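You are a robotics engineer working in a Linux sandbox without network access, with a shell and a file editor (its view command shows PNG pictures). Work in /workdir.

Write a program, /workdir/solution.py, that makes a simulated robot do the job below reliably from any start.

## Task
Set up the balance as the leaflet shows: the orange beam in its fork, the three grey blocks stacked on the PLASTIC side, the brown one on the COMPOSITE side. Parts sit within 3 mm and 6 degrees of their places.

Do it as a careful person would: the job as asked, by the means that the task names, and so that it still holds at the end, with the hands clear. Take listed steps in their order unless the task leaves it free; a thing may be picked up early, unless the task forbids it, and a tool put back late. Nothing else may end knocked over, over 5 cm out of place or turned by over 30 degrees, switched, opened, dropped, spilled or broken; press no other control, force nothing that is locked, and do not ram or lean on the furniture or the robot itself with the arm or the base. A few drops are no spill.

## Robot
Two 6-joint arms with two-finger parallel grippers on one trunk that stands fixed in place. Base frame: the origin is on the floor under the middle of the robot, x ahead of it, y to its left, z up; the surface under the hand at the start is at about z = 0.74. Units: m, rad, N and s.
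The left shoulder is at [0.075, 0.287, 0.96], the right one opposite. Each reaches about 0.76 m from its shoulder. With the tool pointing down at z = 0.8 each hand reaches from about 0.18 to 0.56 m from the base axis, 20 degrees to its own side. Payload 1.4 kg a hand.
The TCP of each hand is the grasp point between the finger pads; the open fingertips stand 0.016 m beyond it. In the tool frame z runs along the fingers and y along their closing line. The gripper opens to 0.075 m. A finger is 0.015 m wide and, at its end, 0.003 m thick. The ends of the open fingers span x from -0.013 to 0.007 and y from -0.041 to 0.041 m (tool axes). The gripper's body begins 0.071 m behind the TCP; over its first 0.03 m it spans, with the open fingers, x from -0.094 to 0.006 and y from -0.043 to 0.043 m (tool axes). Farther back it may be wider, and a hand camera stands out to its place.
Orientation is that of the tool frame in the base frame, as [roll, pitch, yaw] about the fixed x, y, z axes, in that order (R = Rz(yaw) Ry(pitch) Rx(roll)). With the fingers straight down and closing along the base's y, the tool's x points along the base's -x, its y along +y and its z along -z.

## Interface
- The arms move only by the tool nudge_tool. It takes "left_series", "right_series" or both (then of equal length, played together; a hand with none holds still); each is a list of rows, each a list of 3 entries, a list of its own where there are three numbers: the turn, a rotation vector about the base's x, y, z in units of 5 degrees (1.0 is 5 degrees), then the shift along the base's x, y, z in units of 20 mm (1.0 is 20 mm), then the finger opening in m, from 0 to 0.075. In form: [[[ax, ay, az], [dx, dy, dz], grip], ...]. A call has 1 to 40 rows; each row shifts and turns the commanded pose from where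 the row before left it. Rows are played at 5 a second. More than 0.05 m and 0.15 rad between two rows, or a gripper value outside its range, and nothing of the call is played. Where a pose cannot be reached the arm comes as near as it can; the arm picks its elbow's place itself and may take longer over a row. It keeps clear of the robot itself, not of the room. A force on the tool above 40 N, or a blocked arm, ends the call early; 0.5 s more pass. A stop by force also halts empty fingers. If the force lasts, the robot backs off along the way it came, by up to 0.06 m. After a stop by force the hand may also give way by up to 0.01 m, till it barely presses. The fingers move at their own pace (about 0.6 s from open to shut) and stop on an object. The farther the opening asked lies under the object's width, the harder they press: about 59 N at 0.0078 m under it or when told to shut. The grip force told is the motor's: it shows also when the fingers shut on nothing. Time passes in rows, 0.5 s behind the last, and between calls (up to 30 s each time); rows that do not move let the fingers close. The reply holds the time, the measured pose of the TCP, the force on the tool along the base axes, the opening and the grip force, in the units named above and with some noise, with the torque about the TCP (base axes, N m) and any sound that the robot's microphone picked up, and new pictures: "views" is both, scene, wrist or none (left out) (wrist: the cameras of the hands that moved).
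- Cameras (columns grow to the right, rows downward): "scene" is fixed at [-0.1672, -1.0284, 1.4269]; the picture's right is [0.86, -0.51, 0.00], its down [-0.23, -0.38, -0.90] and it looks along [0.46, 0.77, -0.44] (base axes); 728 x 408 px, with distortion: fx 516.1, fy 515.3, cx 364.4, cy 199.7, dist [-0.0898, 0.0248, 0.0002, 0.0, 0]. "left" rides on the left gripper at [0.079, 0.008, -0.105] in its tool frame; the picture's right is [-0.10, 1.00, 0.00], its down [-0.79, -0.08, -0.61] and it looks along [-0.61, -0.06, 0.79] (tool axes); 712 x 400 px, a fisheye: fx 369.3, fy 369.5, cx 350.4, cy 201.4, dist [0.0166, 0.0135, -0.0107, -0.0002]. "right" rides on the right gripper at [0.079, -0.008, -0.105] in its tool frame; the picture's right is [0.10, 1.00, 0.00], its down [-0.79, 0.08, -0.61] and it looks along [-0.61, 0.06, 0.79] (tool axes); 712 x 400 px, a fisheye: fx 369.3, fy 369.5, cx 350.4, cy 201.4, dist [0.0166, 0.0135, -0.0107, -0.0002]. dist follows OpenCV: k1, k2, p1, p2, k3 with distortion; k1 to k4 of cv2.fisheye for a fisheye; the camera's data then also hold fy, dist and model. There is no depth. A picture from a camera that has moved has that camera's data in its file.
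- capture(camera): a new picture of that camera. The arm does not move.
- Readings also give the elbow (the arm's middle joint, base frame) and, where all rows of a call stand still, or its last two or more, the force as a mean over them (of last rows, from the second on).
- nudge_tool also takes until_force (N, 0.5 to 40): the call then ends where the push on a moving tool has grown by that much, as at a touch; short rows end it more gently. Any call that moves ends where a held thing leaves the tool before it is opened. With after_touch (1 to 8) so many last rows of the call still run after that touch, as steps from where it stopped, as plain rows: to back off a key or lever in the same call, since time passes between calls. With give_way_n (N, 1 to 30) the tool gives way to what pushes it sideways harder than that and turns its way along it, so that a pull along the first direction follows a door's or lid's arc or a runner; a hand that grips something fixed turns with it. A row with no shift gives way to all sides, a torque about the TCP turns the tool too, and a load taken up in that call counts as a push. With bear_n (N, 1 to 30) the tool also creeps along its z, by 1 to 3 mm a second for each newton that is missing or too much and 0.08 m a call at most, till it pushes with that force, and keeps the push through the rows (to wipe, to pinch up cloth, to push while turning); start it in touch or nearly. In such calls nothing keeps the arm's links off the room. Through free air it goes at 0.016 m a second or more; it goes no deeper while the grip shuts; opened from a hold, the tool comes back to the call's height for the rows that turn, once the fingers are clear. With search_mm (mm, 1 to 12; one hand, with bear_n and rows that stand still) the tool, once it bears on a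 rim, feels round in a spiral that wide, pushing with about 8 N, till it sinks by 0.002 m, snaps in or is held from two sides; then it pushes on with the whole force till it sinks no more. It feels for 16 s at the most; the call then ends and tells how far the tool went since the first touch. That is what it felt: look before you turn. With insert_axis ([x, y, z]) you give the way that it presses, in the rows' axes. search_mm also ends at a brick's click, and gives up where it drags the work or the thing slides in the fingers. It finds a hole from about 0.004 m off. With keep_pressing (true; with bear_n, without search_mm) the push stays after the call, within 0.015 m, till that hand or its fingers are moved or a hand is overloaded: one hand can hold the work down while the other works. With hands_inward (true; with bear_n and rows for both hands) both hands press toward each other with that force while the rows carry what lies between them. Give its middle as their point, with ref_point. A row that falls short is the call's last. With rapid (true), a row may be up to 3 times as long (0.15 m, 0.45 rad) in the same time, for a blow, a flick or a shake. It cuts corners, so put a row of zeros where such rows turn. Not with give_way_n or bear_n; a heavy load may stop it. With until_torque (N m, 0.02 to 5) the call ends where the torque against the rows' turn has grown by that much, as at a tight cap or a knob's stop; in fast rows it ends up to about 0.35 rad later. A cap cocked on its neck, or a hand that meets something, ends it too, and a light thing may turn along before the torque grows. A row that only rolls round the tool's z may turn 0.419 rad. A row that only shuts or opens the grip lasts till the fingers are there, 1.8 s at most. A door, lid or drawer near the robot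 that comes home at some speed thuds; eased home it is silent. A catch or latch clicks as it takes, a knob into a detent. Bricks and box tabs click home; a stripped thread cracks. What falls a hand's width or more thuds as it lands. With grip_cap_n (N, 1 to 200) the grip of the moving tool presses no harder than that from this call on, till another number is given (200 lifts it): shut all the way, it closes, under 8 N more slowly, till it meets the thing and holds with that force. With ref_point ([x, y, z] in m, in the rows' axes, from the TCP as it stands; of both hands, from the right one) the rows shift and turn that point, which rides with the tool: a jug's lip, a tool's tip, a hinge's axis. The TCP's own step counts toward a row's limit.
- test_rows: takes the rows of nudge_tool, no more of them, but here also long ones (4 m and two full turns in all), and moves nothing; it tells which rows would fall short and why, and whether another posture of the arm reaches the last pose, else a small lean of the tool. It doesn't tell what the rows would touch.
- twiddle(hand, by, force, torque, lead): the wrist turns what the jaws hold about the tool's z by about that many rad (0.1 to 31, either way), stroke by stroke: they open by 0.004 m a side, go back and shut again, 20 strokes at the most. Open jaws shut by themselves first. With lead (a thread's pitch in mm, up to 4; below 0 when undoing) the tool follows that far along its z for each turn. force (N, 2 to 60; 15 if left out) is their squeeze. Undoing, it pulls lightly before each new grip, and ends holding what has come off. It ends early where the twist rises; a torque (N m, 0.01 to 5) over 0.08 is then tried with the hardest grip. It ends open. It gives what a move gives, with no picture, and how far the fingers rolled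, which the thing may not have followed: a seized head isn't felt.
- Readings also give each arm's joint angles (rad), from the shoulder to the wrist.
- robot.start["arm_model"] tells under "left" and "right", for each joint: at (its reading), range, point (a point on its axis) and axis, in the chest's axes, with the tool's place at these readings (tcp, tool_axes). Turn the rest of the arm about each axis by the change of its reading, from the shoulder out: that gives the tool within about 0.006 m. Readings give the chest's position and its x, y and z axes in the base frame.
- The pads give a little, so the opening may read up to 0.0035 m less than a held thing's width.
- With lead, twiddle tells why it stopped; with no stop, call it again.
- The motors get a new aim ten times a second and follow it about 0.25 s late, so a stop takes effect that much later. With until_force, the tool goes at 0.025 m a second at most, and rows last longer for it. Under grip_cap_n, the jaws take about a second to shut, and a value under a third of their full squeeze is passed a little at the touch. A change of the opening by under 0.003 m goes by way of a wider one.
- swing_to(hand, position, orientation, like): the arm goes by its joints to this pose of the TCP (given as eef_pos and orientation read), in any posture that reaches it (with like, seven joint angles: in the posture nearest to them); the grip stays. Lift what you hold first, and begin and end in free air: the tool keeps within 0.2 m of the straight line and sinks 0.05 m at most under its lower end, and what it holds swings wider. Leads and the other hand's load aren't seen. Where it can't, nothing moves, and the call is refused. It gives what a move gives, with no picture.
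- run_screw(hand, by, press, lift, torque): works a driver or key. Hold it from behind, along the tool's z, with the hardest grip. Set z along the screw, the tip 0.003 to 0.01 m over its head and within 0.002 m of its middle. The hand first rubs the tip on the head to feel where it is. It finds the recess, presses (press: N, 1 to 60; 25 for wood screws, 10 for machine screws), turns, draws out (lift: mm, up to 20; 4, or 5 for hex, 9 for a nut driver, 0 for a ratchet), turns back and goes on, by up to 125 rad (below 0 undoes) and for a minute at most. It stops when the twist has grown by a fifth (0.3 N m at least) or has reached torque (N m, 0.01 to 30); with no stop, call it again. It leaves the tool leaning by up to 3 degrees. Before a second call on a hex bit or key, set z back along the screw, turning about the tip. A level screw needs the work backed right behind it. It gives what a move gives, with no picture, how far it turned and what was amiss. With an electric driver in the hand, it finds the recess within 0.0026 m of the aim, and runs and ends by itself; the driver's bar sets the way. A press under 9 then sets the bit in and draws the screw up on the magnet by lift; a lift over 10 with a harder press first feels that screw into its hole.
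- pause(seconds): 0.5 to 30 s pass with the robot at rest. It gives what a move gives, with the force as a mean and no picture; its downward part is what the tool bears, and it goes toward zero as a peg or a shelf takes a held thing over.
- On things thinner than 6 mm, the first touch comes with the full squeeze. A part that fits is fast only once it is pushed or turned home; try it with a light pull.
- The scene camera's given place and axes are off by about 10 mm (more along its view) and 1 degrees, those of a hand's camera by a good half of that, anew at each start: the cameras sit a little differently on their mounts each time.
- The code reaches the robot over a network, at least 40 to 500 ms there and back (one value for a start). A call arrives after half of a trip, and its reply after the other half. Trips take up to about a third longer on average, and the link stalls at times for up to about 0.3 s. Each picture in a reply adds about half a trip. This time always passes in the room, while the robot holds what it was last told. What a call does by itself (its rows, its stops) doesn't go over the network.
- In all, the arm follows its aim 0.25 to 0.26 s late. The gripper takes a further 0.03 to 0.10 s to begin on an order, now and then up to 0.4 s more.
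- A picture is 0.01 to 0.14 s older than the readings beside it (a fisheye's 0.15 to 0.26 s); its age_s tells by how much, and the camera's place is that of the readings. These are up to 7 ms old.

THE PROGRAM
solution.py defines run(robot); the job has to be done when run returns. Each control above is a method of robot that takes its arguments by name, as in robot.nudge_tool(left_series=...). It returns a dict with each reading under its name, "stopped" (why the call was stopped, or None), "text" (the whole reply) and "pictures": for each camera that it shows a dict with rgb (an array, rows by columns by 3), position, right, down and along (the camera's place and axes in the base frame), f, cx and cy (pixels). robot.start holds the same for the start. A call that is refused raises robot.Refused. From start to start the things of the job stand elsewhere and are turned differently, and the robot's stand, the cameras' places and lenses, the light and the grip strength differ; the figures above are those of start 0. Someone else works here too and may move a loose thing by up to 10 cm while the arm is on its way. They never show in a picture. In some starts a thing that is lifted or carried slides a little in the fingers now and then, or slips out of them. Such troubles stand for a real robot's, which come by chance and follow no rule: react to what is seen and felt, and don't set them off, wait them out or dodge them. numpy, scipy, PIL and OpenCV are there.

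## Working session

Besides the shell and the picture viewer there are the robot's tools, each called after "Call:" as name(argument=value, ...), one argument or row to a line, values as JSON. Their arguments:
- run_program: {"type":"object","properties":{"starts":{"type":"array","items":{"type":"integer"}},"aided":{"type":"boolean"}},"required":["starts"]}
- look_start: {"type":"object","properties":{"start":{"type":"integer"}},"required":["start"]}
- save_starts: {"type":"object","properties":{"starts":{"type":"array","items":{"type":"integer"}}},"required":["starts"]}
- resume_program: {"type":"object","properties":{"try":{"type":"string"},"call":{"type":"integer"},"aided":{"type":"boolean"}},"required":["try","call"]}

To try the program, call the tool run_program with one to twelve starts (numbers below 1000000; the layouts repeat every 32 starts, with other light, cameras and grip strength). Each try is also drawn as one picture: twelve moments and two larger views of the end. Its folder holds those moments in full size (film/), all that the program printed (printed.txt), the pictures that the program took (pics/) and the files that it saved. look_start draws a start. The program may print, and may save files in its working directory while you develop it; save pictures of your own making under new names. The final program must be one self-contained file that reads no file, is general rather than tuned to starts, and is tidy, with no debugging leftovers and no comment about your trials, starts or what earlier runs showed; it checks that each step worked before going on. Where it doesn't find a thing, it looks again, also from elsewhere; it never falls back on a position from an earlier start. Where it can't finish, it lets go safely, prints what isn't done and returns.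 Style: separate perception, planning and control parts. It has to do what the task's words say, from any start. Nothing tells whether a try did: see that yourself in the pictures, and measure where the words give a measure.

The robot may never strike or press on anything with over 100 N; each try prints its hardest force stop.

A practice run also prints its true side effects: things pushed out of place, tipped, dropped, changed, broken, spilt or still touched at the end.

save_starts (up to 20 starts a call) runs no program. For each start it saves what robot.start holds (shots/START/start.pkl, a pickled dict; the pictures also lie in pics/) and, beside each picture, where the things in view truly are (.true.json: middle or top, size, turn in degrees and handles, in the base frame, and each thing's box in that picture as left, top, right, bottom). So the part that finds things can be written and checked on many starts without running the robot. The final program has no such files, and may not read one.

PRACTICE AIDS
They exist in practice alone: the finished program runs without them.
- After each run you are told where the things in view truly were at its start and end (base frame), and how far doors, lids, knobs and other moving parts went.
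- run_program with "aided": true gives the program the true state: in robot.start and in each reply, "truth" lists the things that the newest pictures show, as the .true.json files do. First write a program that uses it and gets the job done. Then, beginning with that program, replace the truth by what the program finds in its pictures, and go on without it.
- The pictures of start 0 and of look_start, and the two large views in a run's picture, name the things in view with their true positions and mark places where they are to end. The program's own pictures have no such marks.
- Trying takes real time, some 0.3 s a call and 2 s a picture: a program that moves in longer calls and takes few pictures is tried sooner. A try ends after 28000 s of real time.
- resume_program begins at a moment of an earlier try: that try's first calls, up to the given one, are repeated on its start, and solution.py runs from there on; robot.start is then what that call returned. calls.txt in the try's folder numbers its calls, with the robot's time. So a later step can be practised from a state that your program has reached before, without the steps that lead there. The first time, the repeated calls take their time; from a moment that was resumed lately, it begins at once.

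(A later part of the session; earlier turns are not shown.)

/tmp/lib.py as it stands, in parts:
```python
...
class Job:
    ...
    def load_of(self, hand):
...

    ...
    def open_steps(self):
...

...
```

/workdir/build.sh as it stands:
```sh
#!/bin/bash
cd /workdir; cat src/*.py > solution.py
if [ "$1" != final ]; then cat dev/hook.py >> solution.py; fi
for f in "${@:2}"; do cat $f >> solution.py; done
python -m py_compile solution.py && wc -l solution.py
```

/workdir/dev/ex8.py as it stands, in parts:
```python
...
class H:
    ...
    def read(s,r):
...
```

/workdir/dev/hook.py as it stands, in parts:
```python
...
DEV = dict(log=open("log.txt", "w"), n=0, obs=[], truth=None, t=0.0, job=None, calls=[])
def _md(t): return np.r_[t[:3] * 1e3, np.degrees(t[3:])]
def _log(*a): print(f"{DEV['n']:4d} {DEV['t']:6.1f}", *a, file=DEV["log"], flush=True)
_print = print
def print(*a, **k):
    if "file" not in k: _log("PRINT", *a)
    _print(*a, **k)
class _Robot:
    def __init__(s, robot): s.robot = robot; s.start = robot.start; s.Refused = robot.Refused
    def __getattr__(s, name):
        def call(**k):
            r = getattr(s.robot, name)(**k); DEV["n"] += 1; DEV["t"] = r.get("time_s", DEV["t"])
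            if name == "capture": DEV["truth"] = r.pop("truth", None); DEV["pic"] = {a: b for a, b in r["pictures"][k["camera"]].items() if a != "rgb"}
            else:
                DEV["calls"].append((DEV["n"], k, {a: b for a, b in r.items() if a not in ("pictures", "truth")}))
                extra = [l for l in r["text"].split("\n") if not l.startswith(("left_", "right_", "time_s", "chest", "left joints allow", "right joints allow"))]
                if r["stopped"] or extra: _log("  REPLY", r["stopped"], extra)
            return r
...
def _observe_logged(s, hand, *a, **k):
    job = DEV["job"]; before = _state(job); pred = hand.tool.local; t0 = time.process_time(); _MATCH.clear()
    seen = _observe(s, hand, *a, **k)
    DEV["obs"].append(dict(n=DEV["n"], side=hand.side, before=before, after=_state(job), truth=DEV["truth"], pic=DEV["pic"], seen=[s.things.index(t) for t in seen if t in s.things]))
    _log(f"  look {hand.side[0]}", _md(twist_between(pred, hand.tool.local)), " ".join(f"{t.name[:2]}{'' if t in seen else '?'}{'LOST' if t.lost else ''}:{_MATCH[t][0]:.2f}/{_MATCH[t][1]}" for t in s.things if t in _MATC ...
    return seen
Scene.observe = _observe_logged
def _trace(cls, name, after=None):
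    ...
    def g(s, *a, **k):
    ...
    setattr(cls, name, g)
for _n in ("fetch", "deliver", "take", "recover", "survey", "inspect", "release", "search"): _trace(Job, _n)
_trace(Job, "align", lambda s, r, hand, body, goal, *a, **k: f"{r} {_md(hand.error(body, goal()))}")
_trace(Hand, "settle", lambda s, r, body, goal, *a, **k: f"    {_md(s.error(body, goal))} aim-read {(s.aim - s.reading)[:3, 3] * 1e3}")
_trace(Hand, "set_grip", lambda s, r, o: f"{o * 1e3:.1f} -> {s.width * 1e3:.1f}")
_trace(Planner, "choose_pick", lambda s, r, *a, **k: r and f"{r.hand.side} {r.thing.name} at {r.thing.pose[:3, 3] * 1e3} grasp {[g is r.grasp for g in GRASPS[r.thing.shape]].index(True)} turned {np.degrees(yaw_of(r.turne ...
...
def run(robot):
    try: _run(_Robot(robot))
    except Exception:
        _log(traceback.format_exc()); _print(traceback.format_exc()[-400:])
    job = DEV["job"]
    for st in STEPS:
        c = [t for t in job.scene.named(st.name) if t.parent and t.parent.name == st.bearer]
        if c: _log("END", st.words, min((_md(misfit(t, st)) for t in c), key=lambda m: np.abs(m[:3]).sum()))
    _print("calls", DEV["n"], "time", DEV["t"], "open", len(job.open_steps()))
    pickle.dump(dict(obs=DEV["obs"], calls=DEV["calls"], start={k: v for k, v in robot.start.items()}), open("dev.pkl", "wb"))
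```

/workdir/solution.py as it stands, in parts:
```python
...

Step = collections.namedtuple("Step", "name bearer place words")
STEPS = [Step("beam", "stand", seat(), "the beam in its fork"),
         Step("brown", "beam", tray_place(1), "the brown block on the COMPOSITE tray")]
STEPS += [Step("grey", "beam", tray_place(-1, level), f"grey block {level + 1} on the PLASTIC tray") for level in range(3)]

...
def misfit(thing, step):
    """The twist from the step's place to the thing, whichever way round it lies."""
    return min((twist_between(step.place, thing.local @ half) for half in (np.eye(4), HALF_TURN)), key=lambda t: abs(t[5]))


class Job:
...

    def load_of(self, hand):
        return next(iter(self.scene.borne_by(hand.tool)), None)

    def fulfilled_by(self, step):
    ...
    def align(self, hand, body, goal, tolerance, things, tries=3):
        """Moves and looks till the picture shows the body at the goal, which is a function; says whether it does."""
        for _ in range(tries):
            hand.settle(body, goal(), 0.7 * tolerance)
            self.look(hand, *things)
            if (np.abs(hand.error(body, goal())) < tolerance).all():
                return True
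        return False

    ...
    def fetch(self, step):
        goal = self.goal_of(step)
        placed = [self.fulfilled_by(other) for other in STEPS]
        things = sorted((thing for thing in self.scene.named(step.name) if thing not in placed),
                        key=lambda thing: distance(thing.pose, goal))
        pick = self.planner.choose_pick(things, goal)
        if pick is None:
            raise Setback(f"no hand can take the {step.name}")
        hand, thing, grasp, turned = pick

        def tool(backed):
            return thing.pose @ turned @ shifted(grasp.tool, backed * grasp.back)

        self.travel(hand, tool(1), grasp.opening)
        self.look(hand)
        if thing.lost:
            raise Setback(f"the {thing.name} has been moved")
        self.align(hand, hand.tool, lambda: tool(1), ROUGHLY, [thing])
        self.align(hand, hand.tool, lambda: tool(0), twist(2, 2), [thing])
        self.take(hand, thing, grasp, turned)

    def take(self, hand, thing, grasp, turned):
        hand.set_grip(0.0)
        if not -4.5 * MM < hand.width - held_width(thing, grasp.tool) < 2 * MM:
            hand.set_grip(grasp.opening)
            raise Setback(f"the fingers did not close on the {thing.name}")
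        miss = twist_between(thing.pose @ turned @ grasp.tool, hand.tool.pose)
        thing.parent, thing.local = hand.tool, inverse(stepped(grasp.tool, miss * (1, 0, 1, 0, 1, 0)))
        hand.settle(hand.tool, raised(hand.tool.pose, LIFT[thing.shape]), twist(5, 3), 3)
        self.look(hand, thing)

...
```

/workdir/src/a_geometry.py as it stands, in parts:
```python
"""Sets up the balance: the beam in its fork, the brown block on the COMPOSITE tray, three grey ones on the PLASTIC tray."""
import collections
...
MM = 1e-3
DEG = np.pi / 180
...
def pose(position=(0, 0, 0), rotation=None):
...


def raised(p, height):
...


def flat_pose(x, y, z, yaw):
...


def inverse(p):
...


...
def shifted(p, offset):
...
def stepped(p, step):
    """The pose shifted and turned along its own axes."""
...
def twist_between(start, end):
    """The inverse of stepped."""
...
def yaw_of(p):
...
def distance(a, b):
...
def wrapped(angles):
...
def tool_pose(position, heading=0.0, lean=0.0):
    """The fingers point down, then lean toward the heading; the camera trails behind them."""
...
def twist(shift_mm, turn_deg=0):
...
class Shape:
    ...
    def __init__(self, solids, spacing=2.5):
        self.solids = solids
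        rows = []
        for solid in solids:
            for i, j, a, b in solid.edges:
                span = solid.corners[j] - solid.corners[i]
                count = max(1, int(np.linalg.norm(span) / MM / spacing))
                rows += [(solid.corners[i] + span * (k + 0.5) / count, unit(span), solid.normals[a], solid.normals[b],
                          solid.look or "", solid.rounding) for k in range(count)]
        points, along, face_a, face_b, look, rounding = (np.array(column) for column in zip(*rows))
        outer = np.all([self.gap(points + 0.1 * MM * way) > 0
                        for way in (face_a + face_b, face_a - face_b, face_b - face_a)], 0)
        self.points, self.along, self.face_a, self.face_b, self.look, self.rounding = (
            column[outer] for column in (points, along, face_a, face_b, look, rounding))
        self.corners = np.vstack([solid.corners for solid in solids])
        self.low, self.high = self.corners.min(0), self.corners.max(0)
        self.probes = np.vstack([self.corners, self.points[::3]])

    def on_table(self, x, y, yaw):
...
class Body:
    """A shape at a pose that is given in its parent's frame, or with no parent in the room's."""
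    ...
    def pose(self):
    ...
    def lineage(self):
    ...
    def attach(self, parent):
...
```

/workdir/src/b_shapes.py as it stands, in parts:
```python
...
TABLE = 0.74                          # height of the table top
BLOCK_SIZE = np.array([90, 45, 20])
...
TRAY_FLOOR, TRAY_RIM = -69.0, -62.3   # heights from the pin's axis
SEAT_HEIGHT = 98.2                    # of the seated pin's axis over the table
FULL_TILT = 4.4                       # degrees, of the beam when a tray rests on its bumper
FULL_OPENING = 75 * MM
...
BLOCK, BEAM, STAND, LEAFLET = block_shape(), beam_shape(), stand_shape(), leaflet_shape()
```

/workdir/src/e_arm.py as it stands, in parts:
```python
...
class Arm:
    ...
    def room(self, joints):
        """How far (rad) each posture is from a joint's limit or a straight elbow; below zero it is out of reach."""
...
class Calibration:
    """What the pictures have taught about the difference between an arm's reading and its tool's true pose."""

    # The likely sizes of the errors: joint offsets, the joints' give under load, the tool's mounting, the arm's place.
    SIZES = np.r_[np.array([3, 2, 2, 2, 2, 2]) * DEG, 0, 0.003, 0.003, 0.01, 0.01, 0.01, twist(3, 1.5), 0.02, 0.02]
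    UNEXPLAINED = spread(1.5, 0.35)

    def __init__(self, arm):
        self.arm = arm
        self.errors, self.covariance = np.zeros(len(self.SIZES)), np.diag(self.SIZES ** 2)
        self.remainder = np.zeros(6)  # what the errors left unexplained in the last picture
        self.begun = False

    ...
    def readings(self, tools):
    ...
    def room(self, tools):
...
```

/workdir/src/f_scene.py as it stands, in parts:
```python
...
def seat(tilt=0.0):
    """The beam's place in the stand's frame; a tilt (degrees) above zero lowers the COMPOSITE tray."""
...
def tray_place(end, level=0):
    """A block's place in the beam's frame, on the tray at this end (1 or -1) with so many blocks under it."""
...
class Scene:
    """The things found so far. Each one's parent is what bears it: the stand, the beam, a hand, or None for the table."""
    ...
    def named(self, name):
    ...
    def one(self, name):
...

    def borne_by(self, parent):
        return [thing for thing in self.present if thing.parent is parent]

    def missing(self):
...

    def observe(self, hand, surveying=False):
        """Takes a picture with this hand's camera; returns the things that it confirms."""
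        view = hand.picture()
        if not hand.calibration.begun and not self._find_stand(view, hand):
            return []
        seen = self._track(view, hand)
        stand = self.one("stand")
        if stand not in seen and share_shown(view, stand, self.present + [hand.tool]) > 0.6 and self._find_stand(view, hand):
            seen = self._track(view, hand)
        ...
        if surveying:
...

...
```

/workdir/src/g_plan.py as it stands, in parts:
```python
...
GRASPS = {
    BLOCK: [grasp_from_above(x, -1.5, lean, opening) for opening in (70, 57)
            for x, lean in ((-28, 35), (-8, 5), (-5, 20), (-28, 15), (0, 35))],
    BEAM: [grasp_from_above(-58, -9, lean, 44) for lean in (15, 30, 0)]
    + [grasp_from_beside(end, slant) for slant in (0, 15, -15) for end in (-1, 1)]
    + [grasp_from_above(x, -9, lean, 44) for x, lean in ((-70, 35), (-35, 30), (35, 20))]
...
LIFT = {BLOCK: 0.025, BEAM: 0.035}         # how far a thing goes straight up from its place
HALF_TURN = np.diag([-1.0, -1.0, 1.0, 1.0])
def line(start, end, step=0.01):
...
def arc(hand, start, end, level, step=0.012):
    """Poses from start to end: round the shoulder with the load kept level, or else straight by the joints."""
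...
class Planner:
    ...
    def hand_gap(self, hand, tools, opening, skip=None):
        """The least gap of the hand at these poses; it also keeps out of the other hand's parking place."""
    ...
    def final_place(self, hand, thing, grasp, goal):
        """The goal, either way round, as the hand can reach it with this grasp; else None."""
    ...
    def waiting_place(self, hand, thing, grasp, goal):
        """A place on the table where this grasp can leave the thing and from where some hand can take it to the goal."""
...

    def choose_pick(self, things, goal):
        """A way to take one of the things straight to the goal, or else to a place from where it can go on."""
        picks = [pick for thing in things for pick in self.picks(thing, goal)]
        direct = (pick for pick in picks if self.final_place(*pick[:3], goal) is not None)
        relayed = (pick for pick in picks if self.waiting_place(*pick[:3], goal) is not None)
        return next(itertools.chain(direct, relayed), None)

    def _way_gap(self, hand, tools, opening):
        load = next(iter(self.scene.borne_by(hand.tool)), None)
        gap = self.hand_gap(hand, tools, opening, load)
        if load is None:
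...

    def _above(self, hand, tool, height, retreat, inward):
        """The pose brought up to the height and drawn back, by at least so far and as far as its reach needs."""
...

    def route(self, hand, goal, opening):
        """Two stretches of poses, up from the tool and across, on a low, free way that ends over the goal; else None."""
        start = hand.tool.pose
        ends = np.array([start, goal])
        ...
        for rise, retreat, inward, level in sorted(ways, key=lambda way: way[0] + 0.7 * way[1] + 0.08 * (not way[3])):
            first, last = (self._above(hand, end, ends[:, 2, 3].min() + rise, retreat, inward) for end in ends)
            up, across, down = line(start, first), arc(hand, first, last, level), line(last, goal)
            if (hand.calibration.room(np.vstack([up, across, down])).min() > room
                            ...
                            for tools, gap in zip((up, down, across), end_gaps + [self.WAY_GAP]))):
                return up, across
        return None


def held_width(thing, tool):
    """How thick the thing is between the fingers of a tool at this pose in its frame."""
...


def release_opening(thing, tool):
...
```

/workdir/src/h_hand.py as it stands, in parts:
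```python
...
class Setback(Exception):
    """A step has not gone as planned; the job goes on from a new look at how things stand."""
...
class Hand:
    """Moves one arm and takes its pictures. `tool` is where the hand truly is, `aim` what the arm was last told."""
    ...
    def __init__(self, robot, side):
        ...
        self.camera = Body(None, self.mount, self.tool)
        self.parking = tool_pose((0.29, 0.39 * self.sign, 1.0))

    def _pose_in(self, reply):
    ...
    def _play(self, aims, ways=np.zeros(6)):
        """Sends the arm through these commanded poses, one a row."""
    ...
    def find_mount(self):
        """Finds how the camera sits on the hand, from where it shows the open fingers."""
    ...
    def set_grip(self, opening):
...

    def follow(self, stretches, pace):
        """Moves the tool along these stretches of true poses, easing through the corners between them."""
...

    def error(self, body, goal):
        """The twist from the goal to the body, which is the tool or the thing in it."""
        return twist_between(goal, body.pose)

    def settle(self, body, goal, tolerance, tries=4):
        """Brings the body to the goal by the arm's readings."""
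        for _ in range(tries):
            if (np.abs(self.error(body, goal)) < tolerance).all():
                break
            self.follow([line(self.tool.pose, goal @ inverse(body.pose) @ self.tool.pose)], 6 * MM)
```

```bash
cd /workdir && cp -r src bak/src_2 && python - <<'E'
import re
def sub(f,a,b,n=1):
    s=open(f).read(); assert s.count(a)>=1,(f,a); open(f,'w').write(s.replace(a,b,n))
sub('src/a_geometry.py',"self.probes = np.vstack([self.corners, self.points[::3]])","self.probes = np.vstack([self.corners, self.points[::3], *(solid.corners.mean(0) for solid in solids)])")
sub('src/e_arm.py',"twist(3, 1.5), 0.02, 0.02]","twist(3, 1.5), 0.03, 0.03]")
# hand
sub('src/h_hand.py',"""        self.parking = tool_pose((0.29, 0.39 * self.sign, 1.0))
""","""
    def aloft(self, x=0.29, y=0.39):
        \"\"\"A pose high over the table, so far out to the arm's own side; as given, it is where the hand is parked.\"\"\"
        return self.calibration.tool(tool_pose((x, y * self.sign, 1.0)))
""")
sub('src/h_hand.py',"""    def error(self, body, goal):
        \"\"\"The twist from the goal to the body, which is the tool or the thing in it.\"\"\"
        return twist_between(goal, body.pose)

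    def settle(self, body, goal, tolerance, tries=4):
        \"\"\"Brings the body to the goal by the arm's readings.\"\"\"
        for _ in range(tries):
            if (np.abs(self.error(body, goal)) < tolerance).all():
                break
            self.follow([line(self.tool.pose, goal @ inverse(body.pose) @ self.tool.pose)], 6 * MM)
""","""    def move(self, body, goals, pace=6 * MM):
        \"\"\"Takes the body, which is the tool or the thing in it, through these poses on straight lines.\"\"\"
        tools = [self.tool.pose] + [goal @ inverse(body.pose) @ self.tool.pose for goal in goals]
        self.follow([line(start, end) for start, end in zip(tools, tools[1:])], pace)

    def settle(self, body, goal, tolerance, tries=4):
        \"\"\"Brings the body to the goal by the arm's readings; slight turns are let be.\"\"\"
        for _ in range(tries):
            error = twist_between(goal, body.pose)
            if (np.abs(error) < tolerance).all():
                break
            self.move(body, [stepped(goal, error * (np.abs(error) < 0.4 * tolerance) * (0, 0, 0, 1, 1, 1))])
""")
# planner
sub('src/g_plan.py',"""    def choose_pick(self, things, goal):
        \"\"\"A way to take one of the things straight to the goal, or else to a place from where it can go on.\"\"\"
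        picks = [pick for thing in things for pick in self.picks(thing, goal)]
        direct = (pick for pick in picks if self.final_place(*pick[:3], goal) is not None)
""","""    def choose_pick(self, things, goal, goal_is_free):
        \"\"\"A way to take one of the things straight to the goal, or else to a place from where it can go on.\"\"\"
        picks = [pick for thing in things for pick in self.picks(thing, goal)]
        direct = (pick for pick in picks if goal_is_free and self.final_place(*pick[:3], goal) is not None)
""")
sub('src/g_plan.py',"""    def _way_gap(self, hand, tools, opening):
        load = next(iter(self.scene.borne_by(hand.tool)), None)
""","""    def vantage(self, hand, point, swing=0, away=0.16):
        \"\"\"A free pose from which the camera shows the point as steeply as the arm can, swung so many degrees round it.\"\"\"
        x, y, _ = point - hand.arm.points[0]
        tools = [stepped(tool_pose(point, np.arctan2(y, x) + swing * DEG, lean * DEG), (0.02, 0, -away - more, 0, 0, 0))
                 for more in (0, 0.05) for lean in (0, 8, 16, 24, 32, 40)]
        return next((tool for tool, room in zip(tools, hand.calibration.room(tools))
                     if room > self.WORK_ROOM and self.hand_gap(hand, tool[None], FULL_OPENING) > self.WAY_GAP), None)

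    def _way_gap(self, hand, tools, opening):
        load = self.scene.load_of(hand)
""")
sub('src/g_plan.py',"""    def route(self, hand, goal, opening):
        \"\"\"Two stretches of poses, up from the tool and across, on a low, free way that ends over the goal; else None.\"\"\"
""","""    def route(self, hand, goal, opening, hover=0.0):
        \"\"\"Three stretches of poses (up, across, down) on a low, free way to the goal, at least `hover` over it; else None.\"\"\"
""")
sub('src/g_plan.py',"""            first, last = (self._above(hand, end, ends[:, 2, 3].min() + rise, retreat, inward) for end in ends)
""","""            height = ends[:, 2, 3].min() + rise
            first = self._above(hand, start, height, retreat, inward)
            last = self._above(hand, goal, max(height, goal[2, 3] + hover), retreat, inward)
""")
sub('src/g_plan.py',"                return up, across\n","                return up, across, down\n")
open('src/g_plan.py','a').write('''

def tipped(place, inset, height):
    """A block's pose over its place in a tray, with its far, outer corner lowest, so far in from its own place and so high (mm)."""
    outward = np.sign(place[0, 1] * place[0, 3])
    corner = pose(BLOCK_SIZE * (0.5, 0.5 * outward, -0.5) * MM)
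    return stepped(place @ corner, twist((-inset, -inset * outward, height), (-FULL_TILT * outward, 4.3, 0))) @ inverse(corner)
''')
sub('src/f_scene.py',"""    def borne_by(self, parent):
        return [thing for thing in self.present if thing.parent is parent]
""","""    def load_of(self, hand):
        return next((thing for thing in self.present if thing.parent is hand.tool), None)
""")
E
cat > src/i_job.py <<'E'


# ======================================================================================================================
# Control: the job
# ======================================================================================================================

Step = collections.namedtuple("Step", "name bearer place words")
STEPS = [Step("beam", "stand", seat(), "the beam in its fork"),
         Step("brown", "beam", tray_place(1), "the brown block on the COMPOSITE tray")]
STEPS += [Step("grey", "beam", tray_place(-1, level), f"grey block {level + 1} on the PLASTIC tray") for level in range(3)]

IN_PLACE = {BLOCK: twist(2.3, (2.5, 2.5, 3.5)), BEAM: twist(2.3, (3, 5.5, 3))}
ROUGHLY = twist(3, 2.5)


def misfit(thing, step):
    """The twist from the step's place to the thing, whichever way round it lies."""
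    return min((twist_between(step.place, thing.local @ half) for half in (np.eye(4), HALF_TURN)), key=lambda t: abs(t[5]))


def fulfils(thing, step):
    return (thing.name == step.name and thing.parent is not None and thing.parent.name == step.bearer
            and (np.abs(misfit(thing, step)) < IN_PLACE[thing.shape]).all())


def within(body, goal, tolerance):
    return (np.abs(twist_between(goal, body.pose)) < tolerance).all()


class Job:
    MOST_TURNS = 60

    def __init__(self, robot):
        self.robot = robot
        self.hands = [Hand(robot, "left"), Hand(robot, "right")]
        self.scene = Scene()
        self.planner = Planner(self.scene, self.hands)
        self.placed = []  # the things that were seen in their places, in the order of the steps

    # Moving and looking

    def travel(self, hand, goal, opening=None, hover=None):
        """Brings the hand to the goal, or with `hover` to a pose at least so far over it; the other hand makes way."""
        for other in self.hands:
            if other is not hand:
                self.park(other)
        self.go(hand, goal, opening, hover)

    def go(self, hand, goal, opening=None, hover=None):
        route = self.planner.route(hand, goal, max(opening or 0.0, hand.width), hover or 0.0)
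        if route is None:
            raise Setback(f"there is no free way for the {hand.side} hand")
        route = route if hover is None else route[:2]
        if opening is not None:
            hand.follow(route[:1], 0.022)
            hand.grip, route = opening, route[1:]
        hand.follow(route, 0.014 if self.scene.load_of(hand) else 0.022)

    def park(self, hand):
        if distance(hand.tool.pose, hand.aloft()) > 0.05:
            self.go(hand, hand.aloft())

    def look(self, hand, *things):
        """Takes a picture, or two, that must show these things."""
        for _ in range(2):
            seen = self.scene.observe(hand)
            unseen = [thing for thing in things if thing not in seen]
            if not unseen:
                return
        raise Setback(f"the {hand.side} camera does not show the {unseen[0].name} where it should be")

    def align(self, hand, body, goal, tolerance, watched, tries=3):
        """Moves and looks till the picture shows the body at the goal, which is a function; says whether it does."""
        for _ in range(tries):
            hand.settle(body, goal(), 0.8 * tolerance, 3)
            self.look(hand, *watched)
            if within(body, goal(), tolerance):
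                return True
        return False

    def views_of(self, point, hands):
        """Takes one of the hands to one vantage of the point after another, and yields each hand with what it sees."""
        for swing, hand in itertools.product((0, 30, -30), hands):
            tool = self.planner.vantage(hand, point, swing)
            if tool is not None:
                self.travel(hand, tool)
                yield hand, self.scene.observe(hand, surveying=True)

    def nearer_first(self, point):
        return sorted(self.hands, key=lambda hand: np.linalg.norm(point - hand.arm.points[0]))

    # Finding the things and checking the work

    def begin(self):
        for hand in self.hands:
            hand.follow([arc(hand, hand.tool.pose, hand.aloft(), False)], 0.022)
            hand.find_mount()
        self.survey(0.31, (0.39, 0.25, 0.1))

    def survey(self, x, ys):
        for hand in self.hands:
            hand.grip = 3 * MM
            for y in ys:
                hand.move(hand.tool, [hand.aloft(x, y)], 0.022)
                self.scene.observe(hand, surveying=True)
            hand.move(hand.tool, [hand.aloft()], 0.022)

    def search(self):
        """Looks for the missing things: where they were last, then all over the table."""
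        for thing in [thing for thing in self.scene.things if thing.lost]:
            point = np.r_[thing.pose[:2, 3], TABLE]
            for _ in self.views_of(point, self.nearer_first(point)):
                if thing not in self.scene.things:
                    break
        if self.scene.missing():
            for hand in self.hands:
                self.park(hand)
            self.survey(0.33, (0.5, 0.32, 0.17, 0.03))

    def inspect(self, hand):
        """Looks at the balance from above, and notes which steps are done."""
        point = raised(self.scene.one("stand").pose, 0.045)[:3, 3]
        for _, seen in self.views_of(point, sorted(self.hands, key=lambda other: other is not hand)):
            unseen = [thing for thing in self.on_balance() if thing not in seen and thing not in self.placed[1:]]
            if not unseen:
                break
        for thing in unseen:
            self.scene.lose(thing)
        self.placed = []
        for step in STEPS:
            thing = next((thing for thing in self.on_balance() if fulfils(thing, step)), None)
            if thing is None:
                break
            self.placed.append(thing)

    def on_balance(self):
        return [thing for thing in self.scene.present if self.scene.one("stand") in thing.lineage[1:]]

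    def in_the_way(self):
        """The blocks on the balance that are not in their places."""
        return [thing for thing in self.on_balance() if thing.shape is BLOCK and thing not in self.placed]

    def goal_of(self, step):
        return self.scene.one(step.bearer).pose @ step.place

    # Taking

    def fetch(self, step):
        """Takes a thing for the step, or first one that is in the way."""
        goal, strays = self.goal_of(step), self.in_the_way()
        things = [thing for thing in self.scene.named(step.name) if thing not in self.placed]
        if strays:
            things = [max(strays, key=lambda thing: (thing.name == "grey", thing.pose[2, 3]))]
        pick = self.planner.choose_pick(sorted(things, key=lambda thing: distance(thing.pose, goal)), goal,
                                        things[0].name == step.name and len(strays) < 2)
        if pick is None:
            raise Setback(f"no hand can take the {things[0].name}")
        hand, thing, grasp, turned = pick
        planned_at = thing.pose

        def tool(backed):
            if not within(thing, planned_at, twist(12, 8)):
                raise Setback(f"the {thing.name} has been moved")
            return thing.pose @ turned @ shifted(grasp.tool, backed * grasp.back)

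        self.travel(hand, tool(1), grasp.opening, hover=0.05)
        self.scene.observe(hand)
        if thing.lost:
            raise Setback(f"the {thing.name} has been moved")
        self.align(hand, hand.tool, lambda: tool(1), ROUGHLY, [thing])
        self.align(hand, hand.tool, lambda: tool(0), twist(2, 2), [thing])
        self.take(hand, thing, grasp, turned)

    def take(self, hand, thing, grasp, turned):
        hand.set_grip(0.0)
        if not -4.5 * MM < hand.width - held_width(thing, grasp.tool) < 2 * MM:
            hand.set_grip(grasp.opening)
            raise Setback(f"the fingers did not close on the {thing.name}")
        miss = twist_between(thing.pose @ turned @ grasp.tool, hand.tool.pose)
        thing.parent, thing.local = hand.tool, inverse(stepped(grasp.tool, miss * (1, 0, 1, 0, 1, 0)))
        hand.settle(hand.tool, raised(hand.tool.pose, LIFT[thing.shape]), twist(5, 3), 3)
        self.look(hand, thing)

    # Setting down

    def deliver(self, hand, step):
        """Brings the thing in the hand to the step's place if it can, or else to the table."""
        thing, goal, bearer = self.scene.load_of(hand), self.goal_of(step), self.scene.one(step.bearer)
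        grasp = grasp_of(thing)
        place = self.planner.final_place(hand, thing, grasp, goal) if thing.name == step.name and not self.in_the_way() else None
        if place is None:
            place, bearer = self.planner.waiting_place(hand, thing, grasp, goal), None
        if place is None:
            raise Setback(f"there is no place for the {thing.name}")
        local, watched = (inverse(bearer.pose) @ place, [thing, bearer]) if bearer else (place, [thing])

        def bring(height, tolerance, tries):
            return self.align(hand, thing, lambda: (bearer.pose if bearer else np.eye(4)) @ raised(local, height * MM),
                              tolerance, watched, tries)

        self.travel(hand, raised(place @ grasp.tool, LIFT[thing.shape]), hover=0.0)
        self.look(hand, thing)
        bring(LIFT[thing.shape] / MM, ROUGHLY, 3)
        if bearer is None:
            there = bring(2, twist((5, 5, 2), (1.5, 1.5, 3)), 4)
        elif thing.shape is BEAM:
            there = (bring(27, twist((2.5, 1.6, 3), 1.5), 4) and bring(9, twist((1.6, 1.4, 2.5), 1.2), 4)
                     and bring(1.5, twist((1.2, 1.0, 1.5), (1, 1.5, 0.6)), 5))
        elif local[2, 3] < TRAY_RIM * MM + 0.01:
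            there = self.put_in_tray(hand, thing, bearer, local)
        else:
            there = bring(7, twist((1.5, 1.5, 2), 1.5), 4) and bring(1.8, twist((1.1, 1.1, 1.5), 1.2), 5)
        if not there:
            hand.settle(hand.tool, raised(hand.tool.pose, LIFT[thing.shape]), twist(5, 3), 3)
            raise Setback(f"the {thing.name} would not go to its place")
        self.release(hand, thing, bearer, grasp)

    def put_in_tray(self, hand, block, beam, place):
        """Dips the block's far, outer corner into the tray, slides it home and levels it. The tray goes down with it."""
        rim = TRAY_RIM - TRAY_FLOOR
        if not self.align(hand, block, lambda: beam.pose @ tipped(place, 2.3, rim + 4), twist((1.3, 1.3, 2), (1.2, 1.2, 0.8)),
                          [block, beam], 5):
            return False
        hand.move(block, [beam.pose @ tipped(place, 2.3, 1.5)], 3 * MM)
        hand.settle(block, beam.pose @ tipped(place, 2.3, 1.5), twist((2, 2, 1.5), 2), 1)
        hand.move(block, [beam.pose @ tipped(place, -0.5, 1.5)], 3 * MM)
        self.look(hand, block, beam)
        final = self.scene.one("stand").pose @ seat(FULL_TILT) @ raised(place, 0.5 * MM)
        for _ in range(3):
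            hand.move(block, [final], 3 * MM)
            self.look(hand, block, beam)
            if within(block, beam.pose @ place, twist((1.8, 1.8, 3), 2)):
                return True
        return False

    def release(self, hand, thing, bearer, grasp):
        way_out = thing.pose[:3, :3] @ grasp.back
        self.scene.set_down(thing, bearer)
        hand.set_grip(release_opening(thing, grasp.tool))
        hand.settle(hand.tool, shifted(hand.tool.pose, way_out), twist(6, 3), 2)
        self.scene.observe(hand)
        if bearer:
            self.inspect(hand)

    # The whole

    def advance(self):
        step = STEPS[len(self.placed)]
        holding = next((hand for hand in self.hands if self.scene.load_of(hand)), None)
        if holding:
            self.deliver(holding, step)
        elif set(self.scene.missing()) - {"leaflet"}:
            self.search()
        else:
            self.fetch(step)

    def recover(self):
        """Finds out what the hands still hold."""
        for hand in self.hands:
            load = self.scene.load_of(hand)
            if load:
                hand.wait()
                if hand.width < held_width(load, inverse(load.local)) - 5 * MM:
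                    self.scene.lose(load)

    def work(self):
        self.begin()
        for _ in range(self.MOST_TURNS):
            if len(self.placed) == len(STEPS):
                break
            try:
                self.advance()
            except Setback as setback:
                print(f"Setback: {setback}.")
                self.recover()
        for hand in self.hands:
            self.park(hand)
        for step in STEPS[len(self.placed):]:
            print(f"Not done: {step.words}.")


def run(robot):
    Job(robot).work()
E
python - <<'E'
def sub(f,a,b,n=1):
    s=open(f).read(); assert s.count(a)>=1,(f,a); open(f,'w').write(s.replace(a,b,n))
sub('/workdir/src/g_plan.py','''def held_width(thing, tool):''','''def grasp_of(thing):
    """The grasp in which the thing is now held."""
    tool = inverse(thing.local)
    return min(GRASPS[thing.shape], key=lambda grasp: np.abs(grasp.tool - tool).sum())._replace(tool=tool)


def held_width(thing, tool):''')
sub('/workdir/src/h_hand.py','''    def follow(self, stretches, pace):''','''    def wait(self, rows=3):
        self._play([self.aim] * rows)

    def follow(self, stretches, pace):''')
sub('/workdir/src/f_scene.py','''    def observe(self, hand, surveying=False):''','''    def lose(self, thing):
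        """Notes that the thing, and what it bore, is no longer where it was."""
        for other in [other for other in self.things if thing in other.lineage]:
            other.attach(None)
            other.lost = True

    @staticmethod
    def set_down(thing, bearer):
        """Notes that the thing, which hangs just over its bearer (None for the table), is let go."""
        thing.attach(bearer)
        x, y, z = thing.local[:3, 3]
        if bearer is None:
            thing.local = thing.shape.on_table(x, y, yaw_of(thing.local))
        elif thing.shape is BEAM:
            thing.local = flat_pose(0, y, SEAT_HEIGHT * MM, wrapped(2 * yaw_of(thing.local)) / 2)
        else:
            level = max(0, round((z / MM - TRAY_FLOOR) / BLOCK_SIZE[2] - 0.5))
            thing.local = flat_pose(x, y, tray_place(1, level)[2, 3], yaw_of(thing.local))

    def observe(self, hand, surveying=False):''')
# dev hook
f='/workdir/dev/hook.py'
sub(f,'''for _n in ("fetch", "deliver", "take", "recover", "survey", "inspect", "release", "search"): _trace(Job, _n)
_trace(Job, "align", lambda s, r, hand, body, goal, *a, **k: f"{r} {_md(hand.error(body, goal()))}")
_trace(Hand, "settle", lambda s, r, body, goal, *a, **k: f"    {_md(s.error(body, goal))} aim-read {(s.aim - s.reading)[:3, 3] * 1e3}")
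''','''for _n in ("fetch", "deliver", "take", "recover", "survey", "release", "search", "put_in_tray"): _trace(Job, _n)
def _misfits(job): return " ".join(f"{t.name[:2]}{min((_md(misfit(t, st)) for st in STEPS if st.name == t.name), key=lambda m: np.abs(m[:3]).sum())}" for t in job.on_balance() if t.parent.name in ("stand", "beam"))
_trace(Job, "inspect", lambda s, r, *a, **k: f"{len(s.placed)} placed {_misfits(s)}")
_trace(Job, "align", lambda s, r, hand, body, goal, *a, **k: f"{r} {_md(twist_between(goal(), body.pose))}")
_trace(Hand, "move", lambda s, r, body, goals, *a, **k: f"      {_md(twist_between(goals[-1], body.pose))} aim-read {(s.aim - s.reading)[:3, 3] * 1e3}")
''')
sub(f,'''    for st in STEPS:
        c = [t for t in job.scene.named(st.name) if t.parent and t.parent.name == st.bearer]
        if c: _log("END", st.words, min((_md(misfit(t, st)) for t in c), key=lambda m: np.abs(m[:3]).sum()))
    _print("calls", DEV["n"], "time", DEV["t"], "open", len(job.open_steps()))
''','''    _log("END", len(job.placed), _misfits(job))
    _print("calls", DEV["n"], "time", DEV["t"], "placed", len(job.placed))
''')
sub(f,'''("left_", "right_", "time_s", "chest", "left joints allow", "right joints allow"))]''','''("left_", "right_", "time_s", "chest")) and "joints allow" not in l]''')
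sub(f,'''f"{time.process_time() - t0:.1f}s")
    return seen''','''f"{time.process_time() - t0:.1f}s", _rel(job, hand, seen))
    return seen
def _rel(job, hand, seen):
    beam, load, out = job.scene.one("beam"), job.scene.load_of(hand), ""
    if beam in seen and beam.parent and beam.parent.name == "stand":
        out += f"| beam {_md(twist_between(seat(), beam.local))}"
        if load in seen and len(job.placed) < 5:
            t = Body(load.shape, inverse(beam.pose) @ load.pose); m = misfit(t, STEPS[len(job.placed)])
            if np.abs(m[:3]).max() < 0.04: out += f" load {_md(m)}"
    if load in seen: out += f" inhand {_md(twist_between(min(GRASPS[load.shape], key=lambda g: np.abs(g.tool - inverse(load.local)).sum()).tool, inverse(load.local)))}"
    return out''')
sub(f,'''def print(*a, **k):
    if "file" not in k: _log("PRINT", *a)
    _print(*a, **k)''','''def print(*a, **k):
    if "file" not in k:
        _log("PRINT", *a); DEV["setbacks"] = DEV.get("setbacks", 0) + 1
        if DEV["setbacks"] > 8: raise RuntimeError("too many setbacks")
    _print(*a, **k)''')
E
grep "joints allow" runs/012_start2/log.txt | head -2 | cut -c1-300; ./build.sh; cat dev/s3.py; cat dev/p1.py
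```

```text
   1    3.9   REPLY None ["left joints allow a turn about the tool's z of: [1.745, -2.443]"]
   2    7.3   REPLY None ["right joints allow a turn about the tool's z of: [2.443, -1.745]"]
1630 solution.py
from s1 import *
class H(Eye):
    def picture(s):
        s.v=s.view(s.l);return s.v
    calibration=property(lambda s:s.cal)
TR=[]
Scene.trace=lambda s,t,f,sh:TR.append(f'{t.name}:{f.match[t]:.2f}/{sh:.1f}')
def build(s,n=99,verbose=False):
    L,st,th=pickle.load(open(f'runs/011_start{s}/ex8.pkl','rb'))
    E={k:H(st,k) for k in('left','right')}
    for k,e in E.items(): e.mount(e.view([l for l in L if l['side']==k][0]))
    sc=Scene();out=[]
    for i,l in enumerate(L[:n]):
        e=E[l['side']];e.l=l;t=time.time();TR.clear();e.view(l);pred=e.tool.local;had=list(sc.things)
        seen=sc.observe(e,i<8)
        if verbose: print(s,i,l['side'][0],mmdeg(twist_between(pred,e.tool.local)).round(1),' '.join(x.name[:2] for x in seen),'LOST' if any(t.lost for t in sc.things) else '',round(time.time()-t,1))
        out.append((e.v,e,e.tool.local,e.tool.shape))
    return sc,th,out,E
if __name__=='__main__':
  for s in eval(sys.argv[1]):
    sc,th,out,E=build(s,verbose=len(sys.argv)>2)
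    S=[x for x in th if 'stand' in x['name']][0];W=STAND.on_table(*S['centre'][:2],-np.pi/2)@inverse(sc.one('stand').pose)
    print(s,'missing',sc.missing(),sc.ground.bounds.ravel(),[(t.name[:2],round(min(np.linalg.norm((W@t.pose)[:2,3]-x['centre'][:2]) for x in th)*1e3)) for t in sc.things])
    for e in E.values(): print('    ',(e.cal.errors/np.maximum(e.cal.SIZES,1e-9)).round(1))
from dbg import *
import json
globals().update(load('g'))
class FH:
    def __init__(s,st,side,rng=None):
        s.side=side;s.sign=1 if side=='left' else -1;s.arm=Arm(st,side);s.calibration=Calibration(s.arm);s.calibration.begun=True
        if rng is not None: s.calibration.errors=rng.normal(size=20)*Calibration.SIZES*np.r_[.4,.4,.4,1,1,.6,[.4]*6,[.5]*6,.4,.4]
        s.park=tool_pose((0.29,s.sign*0.39,1.0));s.tool=Body(hand_shape(75),s.park)
def layout(s,rng=None,move=0):
    T={}
    for c in ['scene','left','right']:
        for t in json.load(open(f'/workdir/shots/{s}/pics/000_{c}.true.json'))['things']: T[(t['name'],tuple(t['centre']))]=t
    T=list(T.values());sc=Scene();S=[t for t in T if 'stand' in t['name']]
    S=S[0]['centre'] if S else (0.627,-0.01)
    sc._add(Body(STAND,STAND.on_table(*S[:2],-np.pi/2),name='stand'))
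    Lf=[t['centre'] for t in T if 'leaf' in t['name']];Lf=Lf[0] if Lf else (S[0]+0.1,S[1]-0.385)
    sc._add(Body(LEAFLET,LEAFLET.on_table(Lf[0]-0.0945,Lf[1],-np.pi/2),name='leaflet'))
    for t in T:
        n={'orange beam':'beam','plastic block':'grey','composite block':'brown'}.get(t['name'])
        if n: sc._add(Body(SHAPES[n],SHAPES[n].on_table(*t['centre'][:2],(t['yaw']+(90 if n!='beam' else 0))*DEG),name=n))
    sc.ground.box=np.array([[-59,-21],[60,20]])+150
    st=pickle.load(open(f'/workdir/shots/{s}/start.pkl','rb'))
    return sc,[FH(st,k,rng) for k in('left','right')]
def sim(s,rng=None):
    sc,H=layout(s,rng);P=Planner(sc,H);out=[];t0=time.time()
    for name,par,loc in (('beam','stand',seat()),('brown','beam',tray_place(1)),*[('grey','beam',tray_place(-1,k)) for k in range(3)]):
        par=sc.one(par);goal=par.pose@loc;txt=''
        for hop in range(3):
            pk=P.choose_pick([t for t in sc.named(name) if t.parent is None],goal)
            if pk is None: txt+='NOPICK';break
            h,t,g,tu=pk;gi=[x is g for x in GRASPS[t.shape]].index(True);t.local=t.local@tu
            def go(T,op):
                r=P.route(h,T,op);h.tool.local=T
                return '!' if r is None else ''
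            txt+=f'{h.side[0]}{gi}'+('s' if abs(tu[0,1])>.01 else '')+go(t.pose@shifted(g.tool,g.back),g.opening)
            h.tool.local=t.pose@g.tool;t.attach(h.tool);h.tool.local=raised(h.tool.local,LIFT[t.shape])
            pl=P.final_place(h,t,g,goal);fin=pl is not None
            if not fin: pl=P.waiting_place(h,t,g,goal)
            if pl is None: txt+='NOPLACE';break
            txt+=go(raised(pl@g.tool,LIFT[t.shape]),held_width(t,g.tool))
            h.tool.local=pl@g.tool;t.attach(None);h.tool.local=pl@shifted(g.tool,g.back);txt+=go(h.park,g.opening)
            if fin: t.local=goal;t.attach(par);break
            txt+='>'
        else: txt+='LOOP'
        out.append(txt)
        if 'NO' in txt:
            if name=='beam': t=sc.one('beam');t.local=goal;t.parent=None;t.attach(par)
        if name=='brown': sc.one('beam').local=seat(4.4)
    print(s,sc.one('stand').pose[:2,3],' '.join(out),round(time.time()-t0),flush=True)
if __name__=='__main__':
    for s in eval(sys.argv[1]): sim(s,np.random.default_rng(s+int(sys.argv[2])) if len(sys.argv)>2 else None)
```

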